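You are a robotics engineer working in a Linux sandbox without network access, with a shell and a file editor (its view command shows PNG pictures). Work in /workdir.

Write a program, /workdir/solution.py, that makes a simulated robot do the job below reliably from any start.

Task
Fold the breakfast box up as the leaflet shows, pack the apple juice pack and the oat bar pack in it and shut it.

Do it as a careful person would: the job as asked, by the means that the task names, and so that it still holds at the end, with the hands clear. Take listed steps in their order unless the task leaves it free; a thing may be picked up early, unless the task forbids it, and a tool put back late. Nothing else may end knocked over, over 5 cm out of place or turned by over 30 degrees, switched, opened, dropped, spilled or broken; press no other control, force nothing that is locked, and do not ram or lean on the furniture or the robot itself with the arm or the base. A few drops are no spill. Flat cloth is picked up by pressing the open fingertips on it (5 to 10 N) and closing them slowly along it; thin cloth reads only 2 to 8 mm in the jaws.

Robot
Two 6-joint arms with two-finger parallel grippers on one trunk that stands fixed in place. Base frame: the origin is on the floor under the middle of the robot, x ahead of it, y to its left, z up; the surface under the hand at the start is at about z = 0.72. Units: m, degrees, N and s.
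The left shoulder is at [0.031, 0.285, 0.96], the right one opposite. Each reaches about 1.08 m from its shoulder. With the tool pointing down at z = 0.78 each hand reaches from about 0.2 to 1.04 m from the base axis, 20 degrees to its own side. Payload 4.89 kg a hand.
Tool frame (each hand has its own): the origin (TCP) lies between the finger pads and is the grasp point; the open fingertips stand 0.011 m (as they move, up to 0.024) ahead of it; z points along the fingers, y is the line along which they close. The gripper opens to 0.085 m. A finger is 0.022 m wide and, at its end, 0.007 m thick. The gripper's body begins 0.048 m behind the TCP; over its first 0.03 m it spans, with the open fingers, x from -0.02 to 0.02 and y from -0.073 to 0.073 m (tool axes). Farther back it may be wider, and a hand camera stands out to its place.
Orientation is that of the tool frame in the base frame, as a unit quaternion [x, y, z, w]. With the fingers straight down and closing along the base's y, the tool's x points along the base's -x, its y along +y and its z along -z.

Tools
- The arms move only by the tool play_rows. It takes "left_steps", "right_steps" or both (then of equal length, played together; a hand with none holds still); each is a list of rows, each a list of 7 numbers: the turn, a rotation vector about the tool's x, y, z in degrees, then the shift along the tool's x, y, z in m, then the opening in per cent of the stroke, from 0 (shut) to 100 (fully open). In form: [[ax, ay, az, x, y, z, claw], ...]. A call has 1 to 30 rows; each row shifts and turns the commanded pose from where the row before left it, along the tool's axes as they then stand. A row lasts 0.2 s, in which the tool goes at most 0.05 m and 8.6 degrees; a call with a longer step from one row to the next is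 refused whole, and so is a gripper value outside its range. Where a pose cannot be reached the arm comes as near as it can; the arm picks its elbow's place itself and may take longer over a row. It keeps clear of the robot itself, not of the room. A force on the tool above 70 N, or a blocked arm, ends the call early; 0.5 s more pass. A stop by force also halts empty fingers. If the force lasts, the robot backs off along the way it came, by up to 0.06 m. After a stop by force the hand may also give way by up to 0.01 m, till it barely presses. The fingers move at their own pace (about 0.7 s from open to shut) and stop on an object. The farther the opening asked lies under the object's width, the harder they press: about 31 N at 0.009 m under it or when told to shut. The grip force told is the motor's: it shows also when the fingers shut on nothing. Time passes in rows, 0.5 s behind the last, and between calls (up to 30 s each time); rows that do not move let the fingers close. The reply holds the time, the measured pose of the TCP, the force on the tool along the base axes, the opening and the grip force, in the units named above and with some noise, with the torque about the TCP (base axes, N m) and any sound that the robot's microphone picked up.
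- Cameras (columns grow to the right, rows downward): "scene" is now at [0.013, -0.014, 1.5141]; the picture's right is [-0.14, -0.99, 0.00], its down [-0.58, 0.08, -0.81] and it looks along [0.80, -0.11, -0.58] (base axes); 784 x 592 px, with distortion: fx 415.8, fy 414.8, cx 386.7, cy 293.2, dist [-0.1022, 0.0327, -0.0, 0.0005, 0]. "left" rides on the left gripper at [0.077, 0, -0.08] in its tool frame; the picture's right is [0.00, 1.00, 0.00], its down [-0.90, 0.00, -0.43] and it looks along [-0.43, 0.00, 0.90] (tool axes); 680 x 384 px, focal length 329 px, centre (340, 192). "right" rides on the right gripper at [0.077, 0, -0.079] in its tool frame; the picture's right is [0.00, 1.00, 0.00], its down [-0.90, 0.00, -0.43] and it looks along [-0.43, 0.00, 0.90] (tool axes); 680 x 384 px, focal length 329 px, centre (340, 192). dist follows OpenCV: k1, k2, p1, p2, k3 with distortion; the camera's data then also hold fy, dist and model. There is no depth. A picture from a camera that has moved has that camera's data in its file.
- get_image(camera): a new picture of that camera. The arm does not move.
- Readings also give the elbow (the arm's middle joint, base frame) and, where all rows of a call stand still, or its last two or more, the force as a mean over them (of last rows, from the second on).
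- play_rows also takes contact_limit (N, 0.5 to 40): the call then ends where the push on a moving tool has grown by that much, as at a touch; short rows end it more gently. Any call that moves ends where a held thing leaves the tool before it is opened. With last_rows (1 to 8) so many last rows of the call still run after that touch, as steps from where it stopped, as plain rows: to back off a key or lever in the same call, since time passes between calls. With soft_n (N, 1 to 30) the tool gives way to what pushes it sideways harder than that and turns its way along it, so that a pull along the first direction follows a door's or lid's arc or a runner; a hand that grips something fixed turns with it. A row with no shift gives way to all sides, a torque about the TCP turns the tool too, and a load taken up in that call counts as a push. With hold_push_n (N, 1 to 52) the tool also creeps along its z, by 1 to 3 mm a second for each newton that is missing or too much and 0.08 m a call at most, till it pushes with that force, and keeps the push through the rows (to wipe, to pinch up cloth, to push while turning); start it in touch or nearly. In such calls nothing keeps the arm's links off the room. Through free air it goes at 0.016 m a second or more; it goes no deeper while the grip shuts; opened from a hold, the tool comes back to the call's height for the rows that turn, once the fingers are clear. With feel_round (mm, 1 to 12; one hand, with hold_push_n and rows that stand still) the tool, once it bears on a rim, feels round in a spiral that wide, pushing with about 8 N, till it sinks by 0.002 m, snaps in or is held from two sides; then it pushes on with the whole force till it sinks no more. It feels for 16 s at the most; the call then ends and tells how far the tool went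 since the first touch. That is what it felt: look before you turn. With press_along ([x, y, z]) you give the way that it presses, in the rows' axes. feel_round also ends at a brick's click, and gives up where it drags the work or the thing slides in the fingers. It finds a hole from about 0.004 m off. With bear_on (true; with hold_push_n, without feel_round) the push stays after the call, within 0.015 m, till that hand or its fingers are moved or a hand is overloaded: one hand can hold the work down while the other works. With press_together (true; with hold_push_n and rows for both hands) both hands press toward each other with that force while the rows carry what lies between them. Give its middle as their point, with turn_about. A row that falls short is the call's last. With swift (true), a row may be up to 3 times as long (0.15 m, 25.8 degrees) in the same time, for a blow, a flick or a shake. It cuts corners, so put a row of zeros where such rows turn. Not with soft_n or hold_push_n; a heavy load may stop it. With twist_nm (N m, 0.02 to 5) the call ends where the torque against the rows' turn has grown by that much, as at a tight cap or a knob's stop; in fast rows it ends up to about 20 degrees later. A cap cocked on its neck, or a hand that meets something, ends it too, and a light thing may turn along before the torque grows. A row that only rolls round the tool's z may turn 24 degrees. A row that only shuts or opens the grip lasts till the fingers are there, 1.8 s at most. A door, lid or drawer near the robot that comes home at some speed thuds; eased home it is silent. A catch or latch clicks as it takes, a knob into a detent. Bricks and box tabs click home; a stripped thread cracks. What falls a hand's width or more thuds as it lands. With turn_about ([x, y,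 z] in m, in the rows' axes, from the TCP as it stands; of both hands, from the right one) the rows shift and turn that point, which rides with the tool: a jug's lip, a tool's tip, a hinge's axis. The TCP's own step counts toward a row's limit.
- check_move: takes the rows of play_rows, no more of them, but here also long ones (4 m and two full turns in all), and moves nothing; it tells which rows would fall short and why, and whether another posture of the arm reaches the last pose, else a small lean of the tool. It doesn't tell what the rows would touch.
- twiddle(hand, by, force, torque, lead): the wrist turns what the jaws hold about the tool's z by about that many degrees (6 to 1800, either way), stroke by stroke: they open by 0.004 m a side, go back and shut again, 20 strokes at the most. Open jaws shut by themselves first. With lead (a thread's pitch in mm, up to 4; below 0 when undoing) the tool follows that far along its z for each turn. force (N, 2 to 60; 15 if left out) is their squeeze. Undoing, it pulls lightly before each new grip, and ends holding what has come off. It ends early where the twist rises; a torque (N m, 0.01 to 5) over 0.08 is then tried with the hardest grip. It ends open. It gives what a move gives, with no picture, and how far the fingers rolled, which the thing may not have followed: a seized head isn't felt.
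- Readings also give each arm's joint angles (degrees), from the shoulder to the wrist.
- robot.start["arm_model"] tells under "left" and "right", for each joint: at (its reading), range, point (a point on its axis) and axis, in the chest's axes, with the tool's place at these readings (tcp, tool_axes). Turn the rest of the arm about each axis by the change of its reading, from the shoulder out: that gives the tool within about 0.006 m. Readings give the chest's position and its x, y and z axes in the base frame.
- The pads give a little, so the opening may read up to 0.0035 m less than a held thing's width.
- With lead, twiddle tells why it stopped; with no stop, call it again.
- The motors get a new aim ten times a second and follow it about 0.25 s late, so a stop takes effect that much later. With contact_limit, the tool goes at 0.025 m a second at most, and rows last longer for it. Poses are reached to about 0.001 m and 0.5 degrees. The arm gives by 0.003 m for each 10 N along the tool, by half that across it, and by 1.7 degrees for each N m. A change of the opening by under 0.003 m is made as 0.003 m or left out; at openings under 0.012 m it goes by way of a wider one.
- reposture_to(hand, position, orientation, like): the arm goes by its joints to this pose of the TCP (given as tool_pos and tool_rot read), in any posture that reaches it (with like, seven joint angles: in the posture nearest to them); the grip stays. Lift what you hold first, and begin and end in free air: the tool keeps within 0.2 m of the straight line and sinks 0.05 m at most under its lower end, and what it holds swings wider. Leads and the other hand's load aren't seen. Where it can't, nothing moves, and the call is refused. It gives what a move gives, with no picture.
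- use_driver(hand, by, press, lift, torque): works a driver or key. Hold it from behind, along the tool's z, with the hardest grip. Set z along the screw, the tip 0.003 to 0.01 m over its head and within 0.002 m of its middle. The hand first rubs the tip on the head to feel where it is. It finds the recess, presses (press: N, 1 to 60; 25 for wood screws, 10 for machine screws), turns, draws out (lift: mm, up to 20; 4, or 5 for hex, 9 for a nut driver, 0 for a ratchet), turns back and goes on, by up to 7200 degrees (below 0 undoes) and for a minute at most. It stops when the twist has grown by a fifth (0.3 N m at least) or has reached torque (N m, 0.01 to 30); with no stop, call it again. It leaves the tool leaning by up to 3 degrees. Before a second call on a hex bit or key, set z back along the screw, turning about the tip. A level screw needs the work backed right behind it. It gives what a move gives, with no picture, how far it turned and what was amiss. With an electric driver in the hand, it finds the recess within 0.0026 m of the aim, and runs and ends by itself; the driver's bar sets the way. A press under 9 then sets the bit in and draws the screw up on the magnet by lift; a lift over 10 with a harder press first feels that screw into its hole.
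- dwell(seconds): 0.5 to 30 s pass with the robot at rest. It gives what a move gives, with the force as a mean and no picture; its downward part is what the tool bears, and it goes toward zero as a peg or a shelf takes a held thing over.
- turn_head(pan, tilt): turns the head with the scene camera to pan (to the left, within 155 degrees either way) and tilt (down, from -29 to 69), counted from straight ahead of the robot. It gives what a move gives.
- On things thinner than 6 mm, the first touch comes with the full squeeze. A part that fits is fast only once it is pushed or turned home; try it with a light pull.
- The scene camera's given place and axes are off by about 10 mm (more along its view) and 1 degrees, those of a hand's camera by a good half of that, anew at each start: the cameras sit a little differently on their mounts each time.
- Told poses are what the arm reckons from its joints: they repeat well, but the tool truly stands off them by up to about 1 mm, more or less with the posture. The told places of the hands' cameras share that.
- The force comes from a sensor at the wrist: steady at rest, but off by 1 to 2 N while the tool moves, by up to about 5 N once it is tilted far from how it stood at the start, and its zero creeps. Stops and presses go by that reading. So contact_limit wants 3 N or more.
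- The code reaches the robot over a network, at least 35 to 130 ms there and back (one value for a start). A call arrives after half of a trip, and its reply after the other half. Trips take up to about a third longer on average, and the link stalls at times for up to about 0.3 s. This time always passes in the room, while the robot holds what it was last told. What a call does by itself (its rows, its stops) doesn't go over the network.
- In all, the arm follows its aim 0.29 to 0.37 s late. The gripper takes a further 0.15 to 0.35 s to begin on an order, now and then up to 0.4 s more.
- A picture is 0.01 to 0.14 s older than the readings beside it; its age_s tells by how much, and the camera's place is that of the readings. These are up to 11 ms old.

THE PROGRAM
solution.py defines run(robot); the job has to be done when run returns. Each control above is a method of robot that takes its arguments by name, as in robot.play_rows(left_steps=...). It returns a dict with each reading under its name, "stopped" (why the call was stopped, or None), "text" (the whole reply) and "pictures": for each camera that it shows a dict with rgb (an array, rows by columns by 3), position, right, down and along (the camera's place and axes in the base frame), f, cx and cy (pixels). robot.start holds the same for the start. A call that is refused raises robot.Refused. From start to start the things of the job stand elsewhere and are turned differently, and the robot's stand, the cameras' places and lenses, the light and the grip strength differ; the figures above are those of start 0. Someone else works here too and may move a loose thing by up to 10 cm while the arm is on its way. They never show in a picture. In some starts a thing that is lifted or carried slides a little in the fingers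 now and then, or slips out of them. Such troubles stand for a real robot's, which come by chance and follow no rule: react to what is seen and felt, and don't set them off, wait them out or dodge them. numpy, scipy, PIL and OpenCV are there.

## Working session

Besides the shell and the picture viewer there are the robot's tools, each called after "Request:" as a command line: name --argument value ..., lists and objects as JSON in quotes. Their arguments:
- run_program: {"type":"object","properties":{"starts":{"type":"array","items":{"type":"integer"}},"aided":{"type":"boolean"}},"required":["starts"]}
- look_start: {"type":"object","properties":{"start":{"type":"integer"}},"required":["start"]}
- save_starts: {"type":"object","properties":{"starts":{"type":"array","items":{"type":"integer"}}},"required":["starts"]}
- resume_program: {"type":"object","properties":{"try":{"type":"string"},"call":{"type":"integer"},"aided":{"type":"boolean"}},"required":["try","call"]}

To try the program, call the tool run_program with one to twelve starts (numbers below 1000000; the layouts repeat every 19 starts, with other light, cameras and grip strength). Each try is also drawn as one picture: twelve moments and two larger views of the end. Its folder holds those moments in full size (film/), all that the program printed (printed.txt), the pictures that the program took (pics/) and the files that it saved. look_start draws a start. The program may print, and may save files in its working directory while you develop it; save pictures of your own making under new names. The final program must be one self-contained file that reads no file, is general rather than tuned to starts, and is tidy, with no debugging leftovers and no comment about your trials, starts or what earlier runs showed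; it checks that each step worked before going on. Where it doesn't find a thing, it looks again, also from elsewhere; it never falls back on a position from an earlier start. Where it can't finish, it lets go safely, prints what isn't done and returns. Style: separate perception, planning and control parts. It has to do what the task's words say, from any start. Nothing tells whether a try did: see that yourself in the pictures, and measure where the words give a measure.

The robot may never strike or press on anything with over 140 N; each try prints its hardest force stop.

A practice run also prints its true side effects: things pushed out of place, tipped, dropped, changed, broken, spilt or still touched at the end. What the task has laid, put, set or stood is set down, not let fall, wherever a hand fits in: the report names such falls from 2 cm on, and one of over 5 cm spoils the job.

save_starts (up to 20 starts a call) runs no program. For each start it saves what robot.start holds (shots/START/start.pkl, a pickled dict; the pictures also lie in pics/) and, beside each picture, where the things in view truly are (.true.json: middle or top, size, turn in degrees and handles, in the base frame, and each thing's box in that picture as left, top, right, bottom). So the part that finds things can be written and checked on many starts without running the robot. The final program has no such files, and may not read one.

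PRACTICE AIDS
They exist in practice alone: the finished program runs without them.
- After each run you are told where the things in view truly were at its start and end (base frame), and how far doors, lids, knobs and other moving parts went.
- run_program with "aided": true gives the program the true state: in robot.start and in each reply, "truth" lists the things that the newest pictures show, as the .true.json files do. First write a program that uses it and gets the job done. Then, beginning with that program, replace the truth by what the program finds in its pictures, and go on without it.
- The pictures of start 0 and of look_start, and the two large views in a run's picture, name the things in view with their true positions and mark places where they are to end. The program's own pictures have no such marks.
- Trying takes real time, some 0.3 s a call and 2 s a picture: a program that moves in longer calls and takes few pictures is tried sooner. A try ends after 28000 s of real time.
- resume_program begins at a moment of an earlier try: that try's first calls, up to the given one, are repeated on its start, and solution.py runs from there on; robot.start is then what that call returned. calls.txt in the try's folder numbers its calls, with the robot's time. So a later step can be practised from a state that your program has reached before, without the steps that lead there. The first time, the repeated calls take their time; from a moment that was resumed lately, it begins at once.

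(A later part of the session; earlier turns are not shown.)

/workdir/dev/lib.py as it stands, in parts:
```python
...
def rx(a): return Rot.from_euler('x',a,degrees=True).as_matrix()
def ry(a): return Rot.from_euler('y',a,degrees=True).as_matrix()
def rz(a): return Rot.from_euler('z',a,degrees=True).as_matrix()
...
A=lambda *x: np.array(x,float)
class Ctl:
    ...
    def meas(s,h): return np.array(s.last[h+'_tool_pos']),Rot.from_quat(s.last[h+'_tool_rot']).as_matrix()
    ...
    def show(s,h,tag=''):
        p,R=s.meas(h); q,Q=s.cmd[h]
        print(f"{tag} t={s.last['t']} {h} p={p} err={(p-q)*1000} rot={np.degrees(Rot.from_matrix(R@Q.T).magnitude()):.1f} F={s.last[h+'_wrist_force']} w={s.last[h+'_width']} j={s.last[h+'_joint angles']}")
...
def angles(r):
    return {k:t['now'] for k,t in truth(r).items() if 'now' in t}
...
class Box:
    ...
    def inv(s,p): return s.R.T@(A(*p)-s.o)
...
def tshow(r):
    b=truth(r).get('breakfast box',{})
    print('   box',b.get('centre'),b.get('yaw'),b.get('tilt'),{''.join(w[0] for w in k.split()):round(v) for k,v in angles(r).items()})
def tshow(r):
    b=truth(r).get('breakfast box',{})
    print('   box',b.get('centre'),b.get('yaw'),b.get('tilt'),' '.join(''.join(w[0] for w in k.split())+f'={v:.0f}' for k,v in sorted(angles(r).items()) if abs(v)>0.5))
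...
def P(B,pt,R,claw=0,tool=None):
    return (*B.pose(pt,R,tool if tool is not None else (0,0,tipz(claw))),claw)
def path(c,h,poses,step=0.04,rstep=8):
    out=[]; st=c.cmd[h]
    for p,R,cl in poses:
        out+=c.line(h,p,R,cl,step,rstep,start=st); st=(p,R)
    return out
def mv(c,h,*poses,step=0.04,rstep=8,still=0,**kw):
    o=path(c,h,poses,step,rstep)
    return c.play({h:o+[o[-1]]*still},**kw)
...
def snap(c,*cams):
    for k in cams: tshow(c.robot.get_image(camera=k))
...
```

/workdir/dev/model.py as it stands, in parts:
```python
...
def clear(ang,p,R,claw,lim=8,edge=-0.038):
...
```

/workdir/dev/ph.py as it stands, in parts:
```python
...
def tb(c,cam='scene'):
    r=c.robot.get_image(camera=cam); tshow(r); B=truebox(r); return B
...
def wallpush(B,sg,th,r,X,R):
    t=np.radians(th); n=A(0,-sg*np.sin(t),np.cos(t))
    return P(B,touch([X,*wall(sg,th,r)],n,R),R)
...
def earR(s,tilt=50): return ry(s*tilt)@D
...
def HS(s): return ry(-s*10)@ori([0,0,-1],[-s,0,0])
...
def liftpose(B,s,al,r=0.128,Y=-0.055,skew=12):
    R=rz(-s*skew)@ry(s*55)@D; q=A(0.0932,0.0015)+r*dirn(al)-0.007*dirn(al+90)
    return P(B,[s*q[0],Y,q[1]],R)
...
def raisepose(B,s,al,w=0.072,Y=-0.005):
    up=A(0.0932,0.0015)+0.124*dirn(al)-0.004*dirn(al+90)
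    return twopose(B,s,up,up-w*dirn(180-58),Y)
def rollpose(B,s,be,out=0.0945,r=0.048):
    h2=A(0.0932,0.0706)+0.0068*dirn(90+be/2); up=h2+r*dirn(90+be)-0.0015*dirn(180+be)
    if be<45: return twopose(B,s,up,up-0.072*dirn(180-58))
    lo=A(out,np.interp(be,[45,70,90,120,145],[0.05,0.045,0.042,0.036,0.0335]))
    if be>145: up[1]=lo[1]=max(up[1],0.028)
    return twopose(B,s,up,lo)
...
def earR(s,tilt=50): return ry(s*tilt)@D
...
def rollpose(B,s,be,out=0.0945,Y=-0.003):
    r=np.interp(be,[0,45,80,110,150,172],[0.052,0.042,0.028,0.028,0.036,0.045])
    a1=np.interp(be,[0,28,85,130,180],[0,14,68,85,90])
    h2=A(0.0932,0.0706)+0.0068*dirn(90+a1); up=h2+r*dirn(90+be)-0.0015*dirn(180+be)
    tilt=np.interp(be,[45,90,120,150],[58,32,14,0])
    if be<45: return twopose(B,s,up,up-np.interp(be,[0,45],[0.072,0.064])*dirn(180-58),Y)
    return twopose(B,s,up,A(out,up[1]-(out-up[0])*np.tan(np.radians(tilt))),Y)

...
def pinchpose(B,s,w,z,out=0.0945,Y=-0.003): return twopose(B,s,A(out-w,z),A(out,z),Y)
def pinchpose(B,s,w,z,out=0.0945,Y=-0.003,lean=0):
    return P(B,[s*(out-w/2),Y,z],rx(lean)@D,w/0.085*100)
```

View /workdir/tmp/a.png

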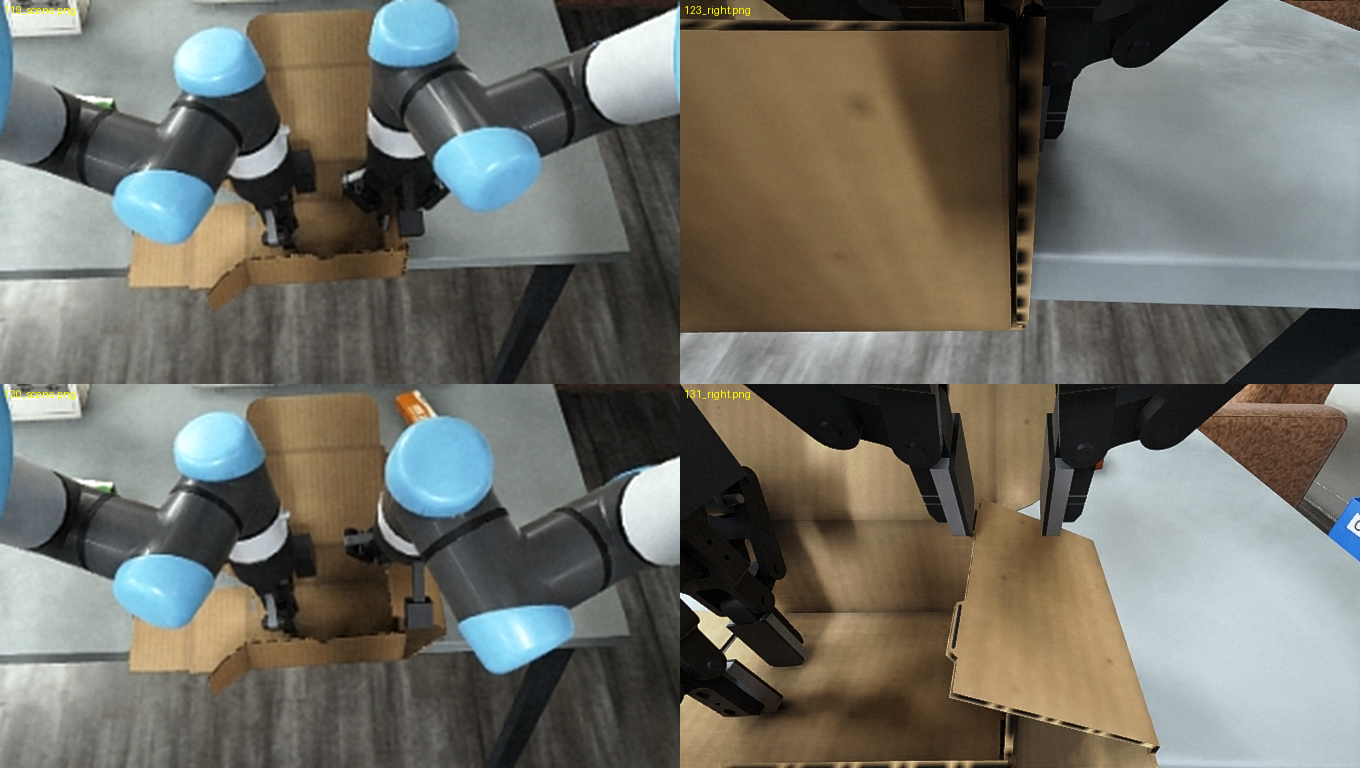

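```bash
cd /workdir; python - <<'E'
from PIL import Image
a=Image.open('runs/035_start17/pics/131_right.png').rotate(180).crop((240,190,340,330)).resize((600,840),Image.BICUBIC)
b=Image.open('runs/033_start17/pics/126_right.png').rotate(180).crop((250,50,350,270)).resize((382,840),Image.BICUBIC)
c=Image.open('runs/034_start17/pics/'+sorted(f for f in __import__('os').listdir('runs/034_start17/pics') if f.endswith('right.png'))[0]).rotate(180).crop((290,130,400,310)).resize((513,840),Image.BICUBIC)
W=Image.new('RGB',(1500,840)); W.paste(a,(0,0)); W.paste(b,(600,0)); W.paste(c,(985,0)); W.save('tmp/a.png')
E
```

```text
(no output)
```

View /workdir/tmp/a.png

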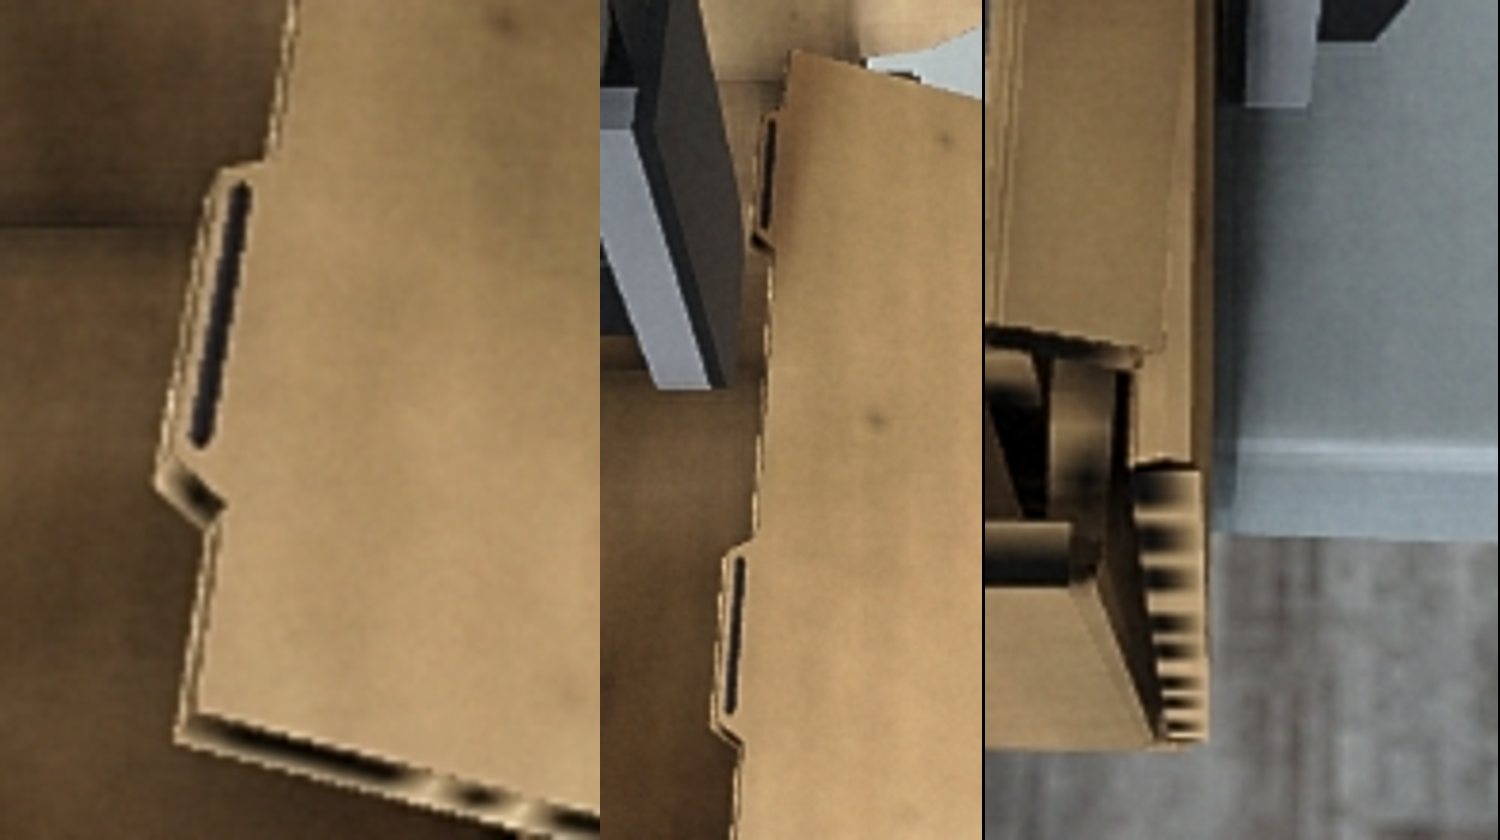

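```bash
cd /workdir; ls runs/*/pics/*right.png runs/*/pics/*left.png | grep -v '/000_' | tr '\n' ' '; python - <<'E'
import glob
from PIL import Image,ImageDraw
fs=[f for f in sorted(glob.glob('runs/*/pics/*right.png')+glob.glob('runs/*/pics/*left.png')) if '/000_' not in f]
W=Image.new('RGB',(340*5,192*((len(fs)+4)//5)))
for i,f in enumerate(fs):
    im=Image.open(f).convert('RGB').rotate(180).resize((340,192)); ImageDraw.Draw(im).text((2,2),f[5:8]+f[-14:],fill=(255,255,0)); W.paste(im,(340*(i%5),192*(i//5)))
W.save('tmp/a.png')
E
```

```text
runs/002_start0/pics/003_right.png runs/002_start0/pics/005_right.png runs/002_start0/pics/008_right.png runs/002_start0/pics/010_right.png runs/002_start0/pics/012_right.png runs/003_start17/pics/037_right.png runs/004_start17/pics/002_right.png runs/004_start17/pics/006_right.png runs/004_start17/pics/010_right.png runs/004_start17/pics/012_right.png runs/004_start17/pics/015_right.png runs/005_start17/pics/020_right.png runs/006_start17/pics/029_right.png runs/007_start17/pics/018_right.png runs/008_start17/pics/016_right.png runs/009_start17/pics/014_right.png runs/010_start17/pics/012_right.png runs/010_start17/pics/038_right.png runs/011_start17/pics/057_right.png runs/011_start17/pics/061_right.png runs/012_start17/pics/069_right.png runs/013_start17/pics/003_right.png runs/013_start17/pics/006_right.png runs/013_start17/pics/008_right.png runs/013_start17/pics/010_right.png runs/013_start17/pics/013_right.png runs/013_start17/pics/015_right.png runs/014_start17/pics/011_right.png runs/015_start17/pics/011_right.png runs/015_start17/pics/020_right.png runs/016_start17/pics/007_left.png runs/016_start17/pics/008_right.png runs/016_start17/pics/015_right.png runs/019_start17/pics/059_right.png runs/020_start17/pics/065_right.png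 runs/022_start17/pics/065_right.png runs/026_start17/pics/109_right.png runs/026_start17/pics/113_right.png runs/026_start17/pics/117_right.png runs/026_start17/pics/123_right.png runs/030_start17/pics/110_right.png runs/030_start17/pics/114_right.png runs/030_start17/pics/118_right.png runs/030_start17/pics/124_right.png runs/031_start17/pics/114_right.png runs/031_start17/pics/117_right.png runs/031_start17/pics/121_right.png runs/031_start17/pics/125_right.png runs/032_start17/pics/128_right.png runs/032_start17/pics/132_right.png runs/033_start17/pics/119_right.png runs/033_start17/pics/126_right.png runs/034_start17/pics/124_right.png runs/034_start17/pics/128_right.png runs/035_start17/pics/123_right.png runs/035_start17/pics/131_right.png 
```

View /workdir/tmp/a.png

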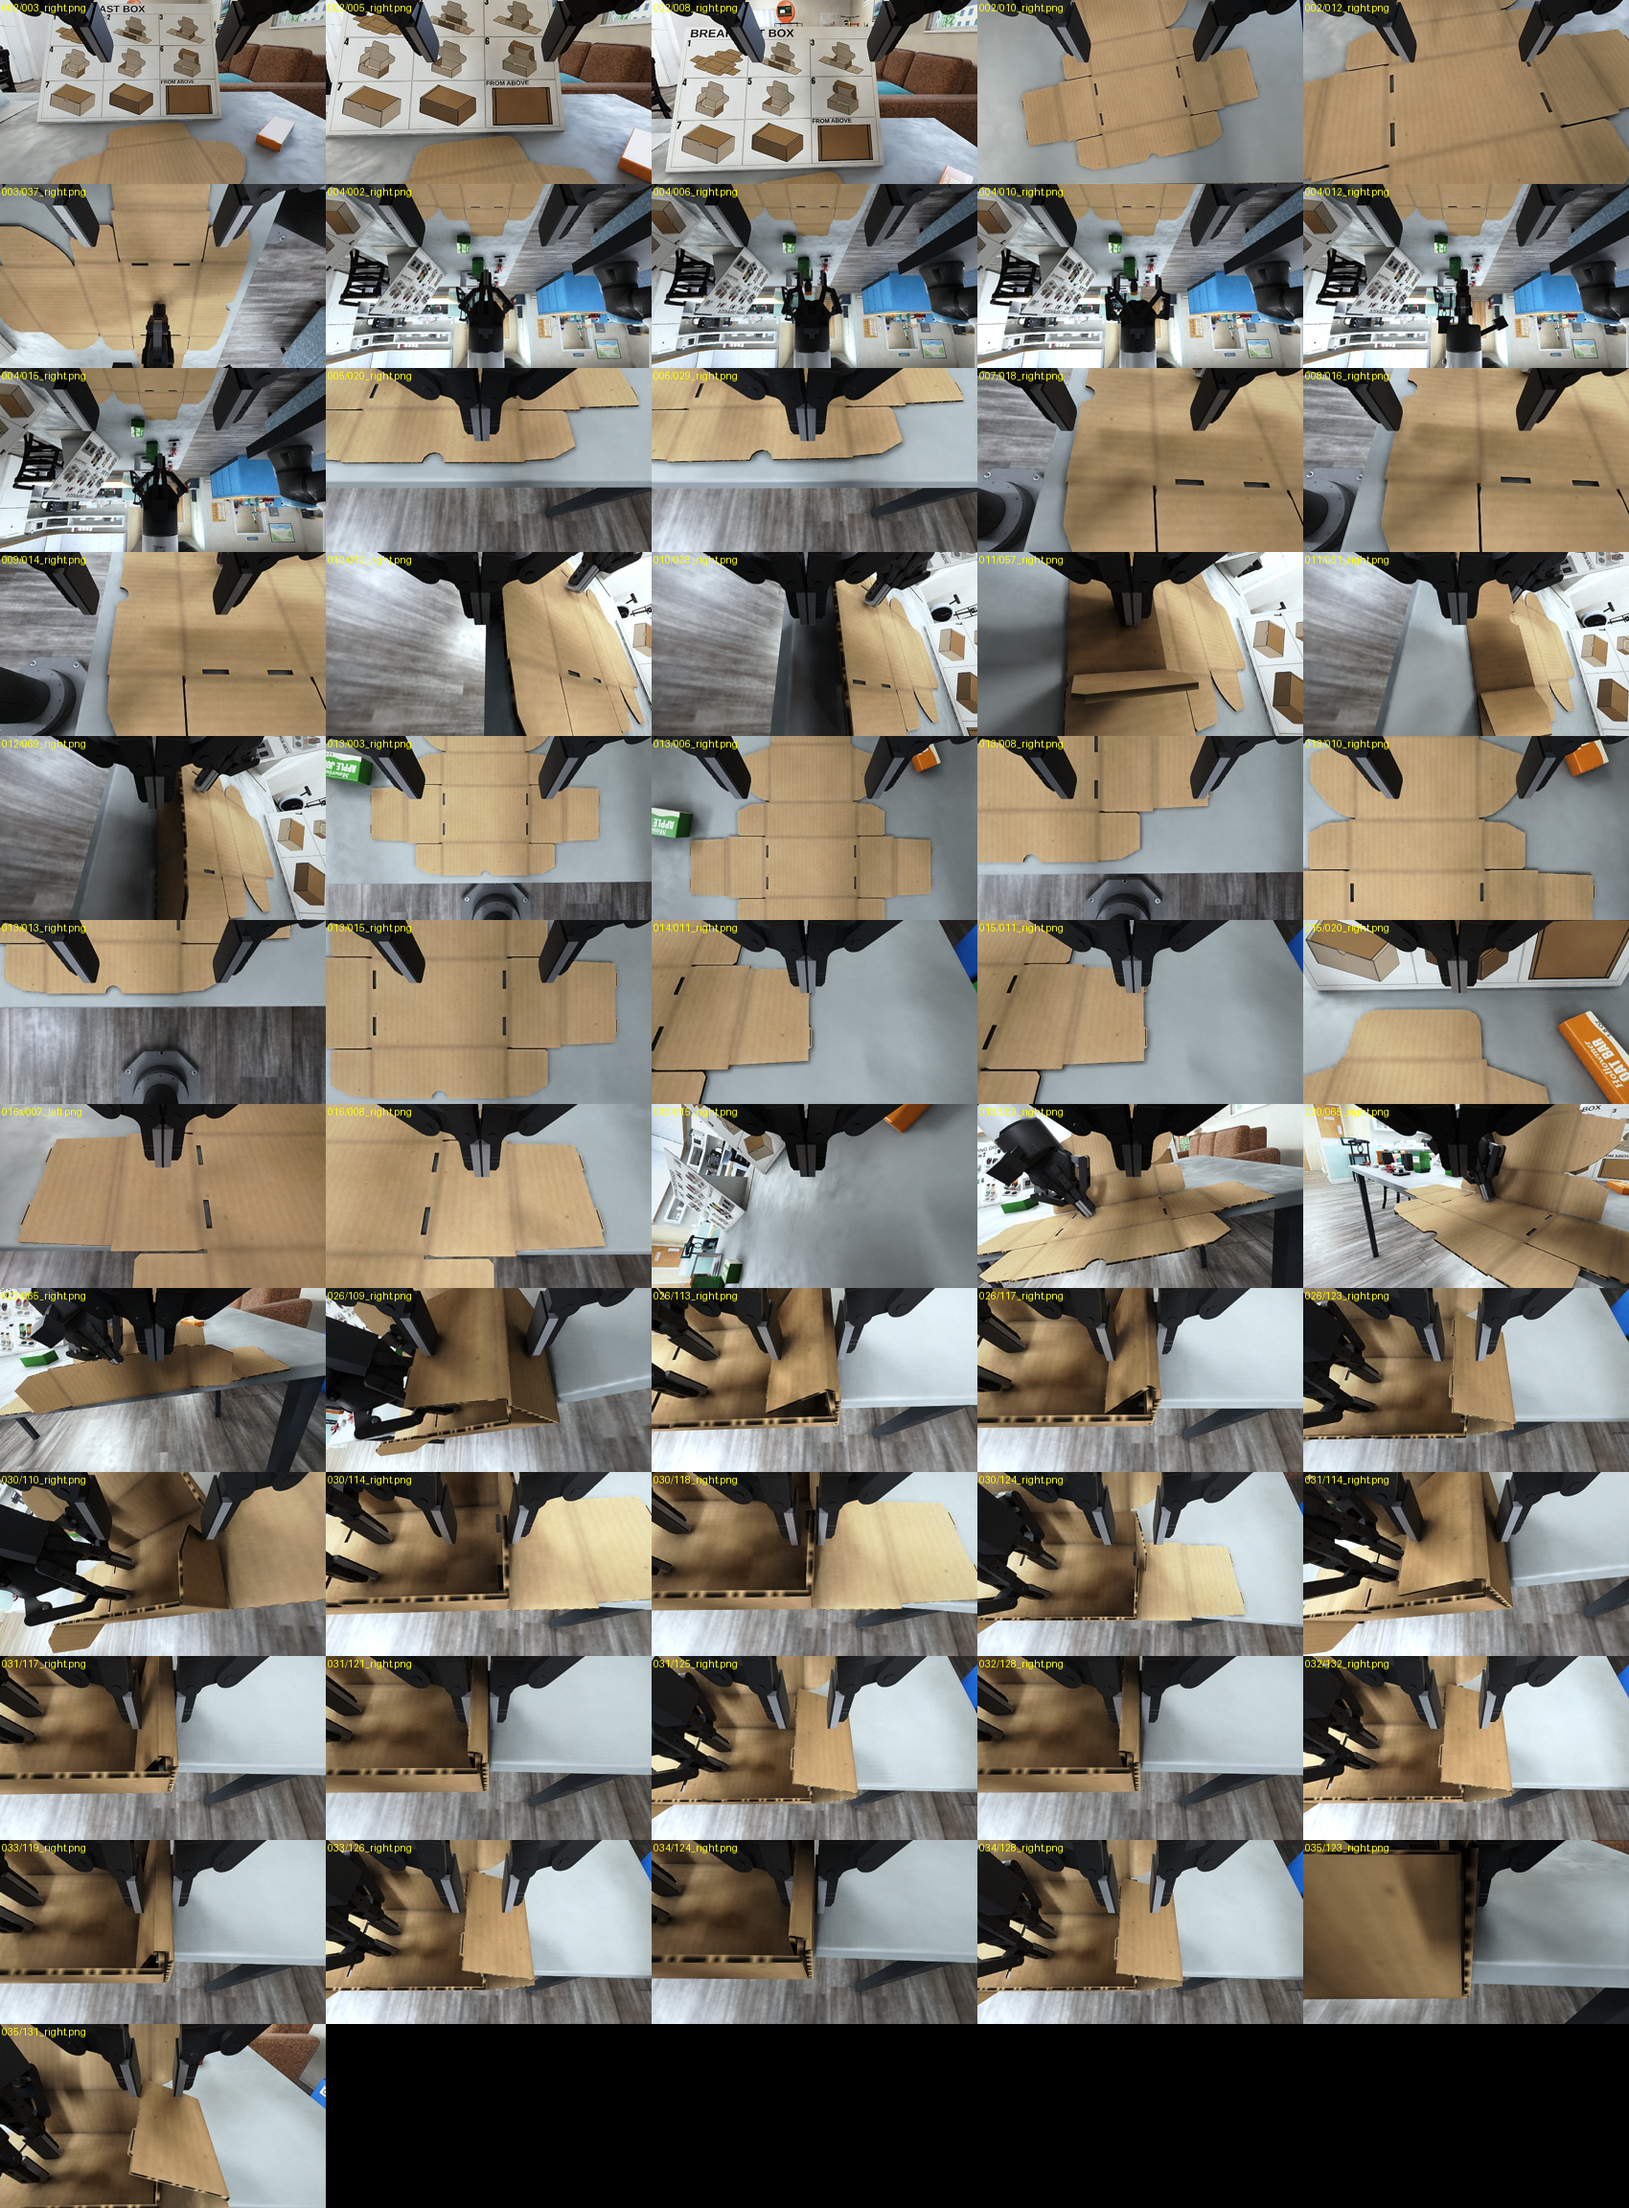

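```bash
cd /workdir; python - <<'E'
from PIL import Image, ImageEnhance
import numpy as np
def g(f,c,k):
    im=Image.open(f).convert('RGB').rotate(180).crop(c); im=im.resize((im.width*k,im.height*k),Image.BICUBIC)
    a=np.array(im)/255.; return Image.fromarray((a**0.6*255).astype('uint8'))
W=Image.new('RGB',(1500,800))
W.paste(g('runs/008_start17/pics/016_right.png',(400,215,500,270),7),(0,0))
W.paste(g('runs/030_start17/pics/114_right.png',(320,60,420,260),4),(700,0))
W.paste(g('runs/016_start17/pics/008_right.png',(170,200,250,280),5),(0,390))
W.paste(g('runs/032_start17/pics/128_right.png',(300,60,400,260),4),(1100,0))
W.save('tmp/a.png')
E
```

```text
(no output)
```

View /workdir/tmp/a.png

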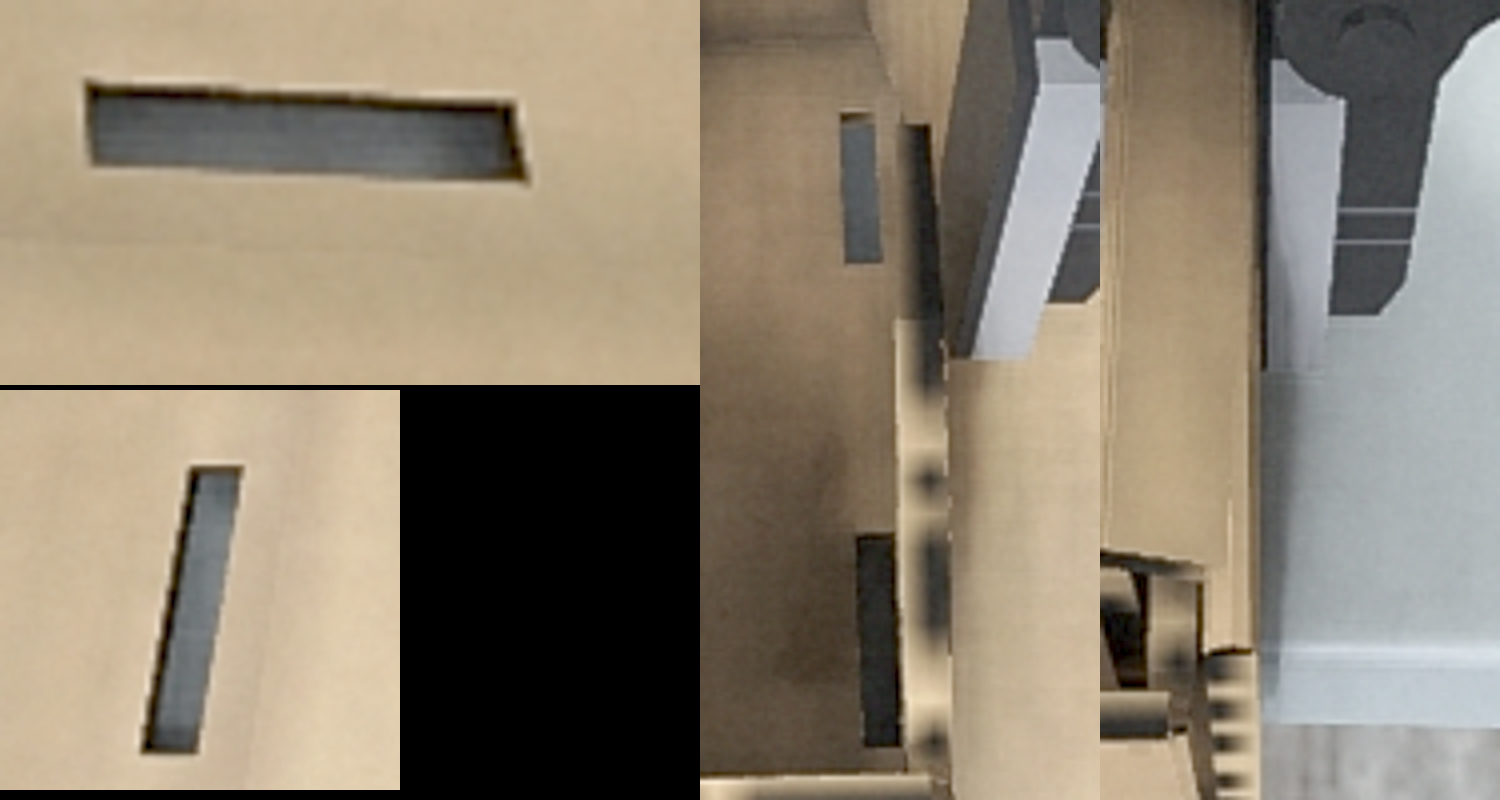

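```bash
cd /workdir; cat > solution.py <<'E'
import sys,os,time,pickle
sys.path.insert(0,'/workdir/dev')
from ph import *
def run(robot):
    c=Ctl(robot); c.claw['left']=25; B=Box((0.4835,0.0008),-88); h='right'; s=1
    def sh():
        a=angles(c.last); print(B.inv(c.meas(h)[0])*1000,c.last[h+'_wrist_force'],c.last[h+'_width'],[a.get('right '+k) for k in ('outer wall','wall top','inner wall')])
    sh()
    p,R=c.cmd[h]; R0=R
    q=B.inv(p); q[0]=0.0897
    mv(c,h,(B.p(*q),R,12.5),still=3); sh()
    for dz in (4,6,8,10,12,14,16):
        mv(c,h,(B.p(q[0],q[1],q[2]-dz/1000),R,12.5),step=0.001); sh()
    p=c.cmd[h][0]
    mv(c,h,(p,R,9),still=3); sh()
    mv(c,h,(p,R,16),still=3); sh()
    mv(c,h,(p,R,30),still=3); sh()
    mv(c,h,(p+[0,0,0.1],R,30)); snap(c,'scene')
E
```

```text
(no output)
```

Request:
resume_program --try "035_start17" --call 92 --aided true

```text
start 17: the program ran to its end; ended at 186 s after 13 calls; force stops 0; side effects: togo is still touched; picture: runs/036_start17/film.png
truly, at the start (base frame, m): breakfast box middle [0.597, 0.054, 0.721], turned -90.0 degrees; apple juice pack middle [0.688, 0.334, 0.736], turned 81.0 degrees; breakfast box inside top [0.601, 0.054, 0.723], turned -90.0 degrees; oat bar pack middle [0.837, -0.156, 0.729], turned 22.0 degrees; green hopper middle [0.64, 0.515, 0.767], turned -83.0 degrees; breakfast box right inner wall middle [0.596, -0.149, 0.721], turned to 0.0 degrees (shut 90.0, open 0.0); breakfast box right wall top middle [0.596, -0.112, 0.721], turned to 0.0 degrees (shut 90.0, open 0.0); hopper lid middle [0.535, 0.5, 0.733], turned -80.0 degrees; breakfast box left inner wall middle [0.598, 0.257, 0.721], turned to 0.0 degrees (shut 90.0, open 0.0); breakfast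 box right outer wall middle [0.596, -0.074, 0.721], turned to -0.0 degrees (shut 90.0, open 0.0); chute middle [0.63, 0.62, 0.762], turned -85.0 degrees; breakfast box left wall top middle [0.598, 0.22, 0.721], turned to 0.0 degrees (shut 90.0, open 0.0); breakfast box right back ear middle [0.688, -0.063, 0.721], turned to 0.0 degrees (shut 90.0, open 0.0); breakfast box right front ear middle [0.504, -0.062, 0.721], turned to -0.0 degrees (shut 90.0, open 0.0); paddle wheel middle [0.531, 0.603, 0.738], turned 8.0 degrees; breakfast box left outer wall middle [0.598, 0.182, 0.721], turned to -0.0 degrees (shut 90.0, open 0.0)
truly, at the end (base frame, m): breakfast box middle [0.485, 0.001, 0.721], turned -88.0 degrees; apple juice pack middle [0.688, 0.334, 0.736], turned 81.0 degrees; breakfast box inside top [0.489, 0.001, 0.723], turned -88.0 degrees; oat bar pack middle [0.837, -0.156, 0.729], turned 22.0 degrees; breakfast box right inner wall middle [0.489, -0.104, 0.796], turned to 65.4 degrees (shut 90.0, open 0.0); breakfast box back wall middle [0.548, 0.003, 0.756], turned to 82.8 degrees (shut 90.0, open 0.0); breakfast box right wall top middle [0.49, -0.136, 0.779], turned to 39.7 degrees (shut 90.0, open 0.0); breakfast box front wall middle [0.423, -0.002, 0.756], turned to 86.1 degrees (shut 90.0, open 0.0); breakfast box left outer wall middle [0.48, 0.129, 0.722], turned to 0.0 degrees (shut 90.0, open 0.0); breakfast box right front ear middle [0.453, -0.092, 0.756], turned to 86.8 degrees (shut 90.0, open 0.0); breakfast box right outer wall middle [0.489, -0.114, 0.749], turned to 51.3 degrees (shut 90.0, open 0.0); breakfast box left back ear middle [0.56, 0.114, 0.752], turned to -39.3 degrees (shut 90.0, open 0.0); breakfast box right lid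 wing middle [0.592, -0.103, 0.835], turned to 0.0 degrees (shut 90.0, open 0.0); breakfast box left front ear middle [0.403, 0.109, 0.753], turned to -36.9 degrees (shut 90.0, open 0.0); breakfast box left wall top middle [0.478, 0.166, 0.722], turned to 0.1 degrees (shut 90.0, open 0.0); breakfast box lid middle [0.588, 0.005, 0.835], turned to -31.7 degrees (shut 90.0, open 0.0)
truly, parts that move: breakfast box right inner wall turns from 90 (shut) to 0 (open) degrees: 0 at the start, 0 to 110.2 on the way, 65.4 at the end; breakfast box right wall top turns from 90 (shut) to 0 (open) degrees: 0 at the start, 0 to 69.5 on the way, 39.7 at the end; breakfast box left inner wall turns from 90 (shut) to 0 (open) degrees: 0 at the start, 0 to 0 on the way, -0 at the end; breakfast box right outer wall turns from 90 (shut) to 0 (open) degrees: -0 at the start, -0 to 89.9 on the way, 51.3 at the end; breakfast box left wall top turns from 90 (shut) to 0 (open) degrees: 0 at the start, 0 to 0.1 on the way, 0.1 at the end; breakfast box right back ear turns from 90 (shut) to 0 (open) degrees: 0 at the start, 0 to 0 on the way, 0 at the end; breakfast box right front ear turns from 90 (shut) to 0 (open) degrees: -0 at the start, -0 to 89.6 on the way, 86.8 at the end; breakfast box left outer wall turns from 90 (shut) to 0 (open) degrees: -0 at the start, -0 to -0 on the way, 0 at the end
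[88.1082  4.4278 34.3   ] [2.1, -0.3, 0.7] 0.0132 [89.7, 69.3, 107.3]
[89.5213  4.7787 34.5   ] [-1.4, -1.2, 1.2] 0.0107 [89.9, 69.2, 109.5]
[89.5248  4.8786 34.    ] [0.3, -1.7, 9.8] 0.0107 [89.9, 69.3, 109.5]
[89.4318  5.082  33.9   ] [0.2, -1.6, 12.3] 0.0107 [89.9, 69.3, 109.4]
[89.4318  5.082  33.7   ] [-0.4, -2.4, 17.9] 0.0107 [89.9, 69.3, 109.4]
[89.4283  4.982  33.5   ] [-0.7, -3.1, 22.7] 0.0107 [89.9, 69.4, 109.4]
[89.4283  4.982  33.4   ] [-1.0, -3.6, 27.3] 0.0105 [89.9, 69.4, 109.3]
[89.4109  4.4823 33.1   ] [-1.4, -4.4, 32.7] 0.0105 [89.9, 69.5, 109.3]
[89.311   4.4858 33.1   ] [-1.3, -4.7, 35.3] 0.0105 [89.9, 69.5, 109.2]
[89.4109  4.4823 33.    ] [-1.5, -4.5, 38.1] 0.0107 [89.9, 69.5, 109.3]
[89.6178  4.6752 34.2   ] [1.3, 2.7, 1.5] 0.014 [89.9, 67.0, 110.2]
[89.6247  4.8751 34.2   ] [-1.3, 0.8, 2.5] 0.026 [89.8, 67.1, 104.7]
   box [0.485, 0.001, 0.721] -88.0 0 bw=83 fw=86 lbe=-39 lfe=-37 l=-32 rfe=87 riw=65 row=51 rwt=40
```

```bash
cd /workdir; cat >> dev/ph.py <<'E'
def nudge(c,B,s,to=91):
    h='right' if s>0 else 'left'
    for e in (1,-1):
        R=earR(s,50 if e>0 else 42); y=0.0715-0.053*np.tan(np.radians(to-90))
        mv(c,h,P(B,[s*0.135,e*0.06,0.055],R),P(B,[s*0.125,e*0.095,0.055],R),P(B,[s*0.075,e*0.092,0.052],R),P(B,[s*0.075,e*(y+0.005),0.052],R),step=0.03)
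        mv(c,h,P(B,[s*0.075,e*y,0.052],R),step=0.003,still=1); c.show(h); tshow(c.last)
        mv(c,h,P(B,[s*0.075,e*0.082,0.052],R),P(B,[s*0.08,e*0.09,0.052],R),P(B,[s*0.135,e*0.09,0.055],R),step=0.03); tshow(c.last)
def raise_(c,B,s):
    h='right' if s>0 else 'left'; R=rz(-s*12)@ry(s*55)@D
    mv(c,h,P(B,[s*0.27,-0.058,0.04],R),P(B,[s*0.262,-0.058,0.02],R))
    assert mv(c,h,P(B,[s*0.256,-0.058,-0.012],R),P(B,[s*0.222,-0.055,-0.029],R),step=0.005,contact_limit=10)
    mv(c,h,*[liftpose(B,s,a) for a in (-5,5,15,25,35,45)],liftpose(B,s,55,0.124,-0.005,0),step=0.02)
    mv(c,h,*[raisepose(B,s,55+k,0.012*k) for k in (1,2,3,4,5,6)],still=2)
    mv(c,h,*[raisepose(B,s,a) for a in (70,80,90)],step=0.015); tshow(c.last)
def shw(c,B,h):
    a=angles(c.last); print((B.inv(c.meas(h)[0])*1000).round(1),c.last[h+'_wrist_force'],c.last[h+'_width'],[a.get(h+' '+k) for k in ('outer wall','wall top','inner wall','back ear','front ear')],a.get('back wall'),a.get('front wall'))
E
cat > solution.py <<'E'
import sys,os,time,pickle
sys.path.insert(0,'/workdir/dev')
from ph import *
def run(robot):
    c=Ctl(robot); c.claw['left']=25; B=tb(c); h='right'; s=1
    nudge(c,B,s); B=tb(c)
    raise_(c,B,s)
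    for bes in ((10,20,30,45,52,60,68,76,84,92),(100,108,114,120,126,132,138,144,150,156)):
        mv(c,h,*[rollpose(B,s,b) for b in bes],step=0.01); shw(c,B,h)
    for w,z in ((0.022,0.029),(0.016,0.0295),(0.0105,0.031),(0.0105,0.027),(0.0105,0.023)):
        mv(c,h,pinchpose(B,s,w,z),step=0.001,still=1); shw(c,B,h)
    mv(c,h,pinchpose(B,s,0.0105,0.02,Y=0.015,lean=24),step=0.004,rstep=4); shw(c,B,h)
    for z in (0.013,0.010,0.008,0.006):
        mv(c,h,pinchpose(B,s,0.0105,z,Y=0.015,lean=24),step=0.002); shw(c,B,h)
    p,R=c.cmd[h]
    mv(c,h,(p+[0,0,0.01],R,30),still=3); shw(c,B,h)
    mv(c,h,(p+[0,0,0.1],R,30)); snap(c,'scene')
E
```

```text
(no output)
```

Request:
resume_program --try "031_start17" --call 78 --aided true

```text
start 17: the program crashed; ended at 150 s after 10 calls; force stops 0; side effects: togo is still touched; picture: runs/037_start17/film.png
truly, at the start (base frame, m): breakfast box middle [0.597, 0.054, 0.721], turned -90.0 degrees; apple juice pack middle [0.688, 0.334, 0.736], turned 81.0 degrees; breakfast box inside top [0.601, 0.054, 0.723], turned -90.0 degrees; oat bar pack middle [0.837, -0.156, 0.729], turned 22.0 degrees; green hopper middle [0.64, 0.515, 0.767], turned -83.0 degrees; breakfast box right inner wall middle [0.596, -0.149, 0.721], turned to 0.0 degrees (shut 90.0, open 0.0); breakfast box right wall top middle [0.596, -0.112, 0.721], turned to 0.0 degrees (shut 90.0, open 0.0); hopper lid middle [0.535, 0.5, 0.733], turned -80.0 degrees; breakfast box left inner wall middle [0.598, 0.257, 0.721], turned to 0.0 degrees (shut 90.0, open 0.0); breakfast box right outer wall middle [0.596, -0.074, 0.721], turned to -0.0 degrees (shut 90.0, open 0.0); chute middle [0.63, 0.62, 0.762], turned -85.0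 degrees; breakfast box left wall top middle [0.598, 0.22, 0.721], turned to 0.0 degrees (shut 90.0, open 0.0); breakfast box right back ear middle [0.688, -0.063, 0.721], turned to 0.0 degrees (shut 90.0, open 0.0); breakfast box right front ear middle [0.504, -0.062, 0.721], turned to -0.0 degrees (shut 90.0, open 0.0); paddle wheel middle [0.531, 0.603, 0.738], turned 8.0 degrees; breakfast box left outer wall middle [0.598, 0.182, 0.721], turned to -0.0 degrees (shut 90.0, open 0.0)
truly, at the end (base frame, m): breakfast box middle [0.494, 0.004, 0.721], turned -80.0 degrees; apple juice pack middle [0.688, 0.334, 0.736], turned 81.0 degrees; breakfast box inside top [0.498, 0.005, 0.723], turned -80.0 degrees; oat bar pack middle [0.837, -0.156, 0.729], turned 22.0 degrees; breakfast box front wall middle [0.433, -0.006, 0.756], turned to 86.1 degrees (shut 90.0, open 0.0); breakfast box back wall middle [0.557, 0.016, 0.756], turned to 81.4 degrees (shut 90.0, open 0.0); breakfast box left outer wall middle [0.471, 0.131, 0.721], turned to 0.0 degrees (shut 90.0, open 0.0); breakfast box right inner wall middle [0.529, -0.195, 0.722], turned to -0.0 degrees (shut 90.0, open 0.0); breakfast box left front ear middle [0.398, 0.1, 0.754], turned to -36.9 degrees (shut 90.0, open 0.0); breakfast box left back ear middle [0.554, 0.127, 0.752], turned to -39.3 degrees (shut 90.0, open 0.0); breakfast box left wall top middle [0.465, 0.168, 0.722], turned to 0.1 degrees (shut 90.0, open 0.0); breakfast box right wall top middle [0.523, -0.159, 0.722], turned to 0.2 degrees (shut 90.0, open 0.0); breakfast box right front ear middle [0.475, -0.092, 0.756], turned to 86.7 degrees (shut 90.0, open 0.0); breakfast box right back ear middle [0.547, -0.08, 0.758], turned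 to 83.4 degrees (shut 90.0, open 0.0); breakfast box lid middle [0.601, 0.024, 0.831], turned to -34.8 degrees (shut 90.0, open 0.0); breakfast box left lid wing middle [0.582, 0.13, 0.832], turned to 0.0 degrees (shut 90.0, open 0.0)
truly, parts that move: breakfast box right inner wall turns from 90 (shut) to 0 (open) degrees: 0 at the start, 0 to 0 on the way, -0 at the end; breakfast box right wall top turns from 90 (shut) to 0 (open) degrees: 0 at the start, 0 to 0.2 on the way, 0.2 at the end; breakfast box left inner wall turns from 90 (shut) to 0 (open) degrees: 0 at the start, 0 to 0 on the way, -0 at the end; breakfast box right outer wall turns from 90 (shut) to 0 (open) degrees: -0 at the start, -0 to 0.2 on the way, 0 at the end; breakfast box left wall top turns from 90 (shut) to 0 (open) degrees: 0 at the start, 0 to 0.1 on the way, 0.1 at the end; breakfast box right back ear turns from 90 (shut) to 0 (open) degrees: 0 at the start, -36.5 to 143.7 on the way, 83.4 at the end; breakfast box right front ear turns from 90 (shut) to 0 (open) degrees: -0 at the start, -36.9 to 149.1 on the way, 86.7 at the end; breakfast box left outer wall turns from 90 (shut) to 0 (open) degrees: -0 at the start, -0 to -0 on the way, 0 at the end
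   box [0.483, 0.0, 0.721] -89.0 0 bw=82 fw=86 lfe=-37 l=-32 rbe=83 rfe=87
 t=138.9 r p=[ 0.5579 -0.0952  0.7886] e=[ 2.7 -3.3  1.4] r=0.6 F=[8.7, -8.1, 2.4] w=0.0
   box [0.494, 0.005, 0.721] -80.0 0 bw=92 fw=86 lfe=-37 l=-35 rbe=122 rfe=87
   box [0.494, 0.005, 0.721] -80.0 0 bw=81 fw=86 lfe=-37 l=-35 rbe=83 rfe=87
 t=144.8 r p=[ 0.4136 -0.0927  0.7908] e=[-0.4 -0.6  1.2] r=0.2 F=[0.8, 2.5, 1.5] w=0.0
   box [0.494, 0.005, 0.721] -80.0 0 bw=81 fw=86 lfe=-37 l=-35 rbe=83 rfe=87
   box [0.494, 0.005, 0.721] -80.0 0 bw=81 fw=86 lfe=-37 l=-35 rbe=83 rfe=87
   box [0.494, 0.005, 0.721] -80.0 0 bw=81 fw=86 lbe=-39 lfe=-37 l=-35 rbe=83 rfe=87
Traceback (most recent call last):
  File "solution.py", line 7, in run
    raise_(c,B,s)
    ~~~~~~^^^^^^^
  File "/workdir/dev/ph.py", line 258, in raise_
    assert mv(c,h,P(B,[s*0.256,-0.058,-0.012],R),P(B,[s*0.222,-0.055,-0.029],R),step=0.005,contact_limit=10)
           ~~^^^^^^^^^^^^^^^^^^^^^^^^^^^^^^^^^^^^^^^^^^^^^^^^^^^^^^^^^^^^^^^^^^^^^^^^^^^^^^^^^^^^^^^^^^^^^^^
AssertionError
```

```bash
cd /workdir; cat >> dev/ph.py <<'E'
def RBs(s): return rx(-38)@ry(s*25)@D
def nudgeposes(B,s,e,to=91):
    if e>0:
        R=RBs(s); w=lambda t:wallpush(B,1,t,0.052,s*0.06,R)
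        return [P(B,[s*0.2,0.06,0.06],earR(s,50)),P(B,[s*0.19,0.14,0.05],rx(-19)@ry(s*45)@D),P(B,[s*0.12,0.13,0.05],R),P(B,[s*0.06,0.10,0.052],R),w(78)],w(to)
    R=earR(s,42); y=0.0715-0.053*np.tan(np.radians(to-90))
    return [P(B,[s*0.135,-0.06,0.055],R),P(B,[s*0.125,-0.09,0.055],R),P(B,[s*0.075,-0.09,0.052],R),P(B,[s*0.075,-0.08,0.052],R)],P(B,[s*0.075,-y,0.052],R)
def nudge(c,B,s,e,to=91):
    h='right' if s>0 else 'left'; way,end=nudgeposes(B,s,e,to)
    mv(c,h,*way); mv(c,h,end,step=0.004,still=1); c.show(h); tshow(c.last)
    mv(c,h,way[-1],step=0.006); mv(c,h,*way[-2::-1]); tshow(c.last)
E
cd dev; cat > t1.py <<'E'
from model import *
from ph import *
I=Box((0,0),0); I.o=A(0,0,0)
L=P(I,[-0.04,0.003,0.003],HS(1),25); g={'bw':82,'l':-33,'fw':86,'rfe':87,'rbe':83}
def dense(ps,n=3):
    o=[]
    for a,b in zip(ps,ps[1:]):
        for t in np.arange(n)/n: o.append((a[0]+(b[0]-a[0])*t,a[1]@Rot.from_rotvec(Rot.from_matrix(a[1].T@b[1]).as_rotvec()*t).as_matrix(),a[2]))
    return o+[ps[-1]]
for e in (1,-1):
    way,end=nudgeposes(I,1,e)
    for p in dense(way): print((p[0]*1000).round(),clear(g,*p,lim=15))
    print(clear({**g,'bw':91,'fw':91},*end,lim=15))
E
python t1.py
```

```text
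[218.  60.  75.] 
[214.  88.  72.] 
[211. 117.  69.] 
[207. 145.  66.] 
[181. 145.  66.] 
[156. 144.  67.] 
[130. 143.  67.] 
[110. 133.  68.] 
[ 90. 123.  68.] 
[ 70. 113.  69.] palm/tf:7 link+/l:8 palm/l:8 link+/rlw:9 link+/tf:9 palm/rlw:9 link-/rlw:10
[ 70. 107.  68.] palm/tf:3 link+/l:4 palm/l:4 link+/rlw:5 palm/rlw:5 link-/rlw:6 link+/tf:8 link-/l:12
[ 70. 101.  67.] link+/l:0 palm/l:0 palm/rlw:0 palm/tf:0 link+/rlw:1 link-/rlw:2 link-/l:9 pad-/bw:10 link+/tf:11 pad+/bw:11 fing-/bw:13 pad+/l:13 pad-/l:13 pad-/rlw:13 fing+/l:14 pad+/rlw:14 fing-/rlw:15
[70. 95. 67.] link+/l:0 link+/rlw:0 link-/rlw:0 palm/l:0 palm/rlw:0 palm/tf:1 pad-/bw:4 pad+/bw:5 link-/l:6 fing-/bw:7 pad+/l:9 pad-/l:9 pad-/rlw:9 fing+/l:10 fing+/bw:11 fing-/l:11 fing-/rlw:11 pad+/rlw:11 fing+/rlw:14
pad-/bw:0 pad+/bw:2 palm/rlw:3 fing-/bw:4 link-/rlw:4 palm/l:5 link+/l:6 link+/rlw:6 pad+/l:7 pad-/l:7 link-/l:8 fing+/bw:9 fing-/l:9 fing+/l:10 fing-/rlw:10 pad-/rlw:10 palm/tf:10 pad+/rlw:12 fing-/rbe:14
[151. -60.  73.] 
[148. -70.  73.] 
[144. -80.  73.] 
[141. -90.  73.] 
[124. -90.  72.] 
[108. -90.  71.] pad+/fw:14 pad-/fw:15
[ 91. -90.  70.] pad+/fw:14 pad-/fw:14
[ 91. -87.  70.] pad+/fw:10 pad-/fw:10 fing+/fw:12 pad+/rfe:12 pad-/rfe:12 fing-/fw:13 fing-/rfe:14
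[ 91. -83.  70.] pad+/fw:7 pad-/fw:7 fing+/fw:9 pad+/rfe:9 pad-/rfe:9 fing-/fw:10 fing-/rfe:11 fing+/rfe:12
[ 91. -80.  70.] pad+/fw:4 pad-/fw:4 pad-/rfe:5 fing+/fw:6 fing-/fw:6 pad+/rfe:6 fing-/rfe:8 fing+/rfe:10
pad+/fw:0 pad-/fw:0 fing+/fw:2 fing-/fw:2 pad+/rfe:2 pad-/rfe:2 fing-/rfe:3 fing+/rfe:7
```

```bash
cd /workdir; sed -i 's/    nudge(c,B,s); B=tb(c)/    nudge(c,B,s,1); nudge(c,B,s,-1); B=tb(c)/' solution.py
```

```text
(no output)
```

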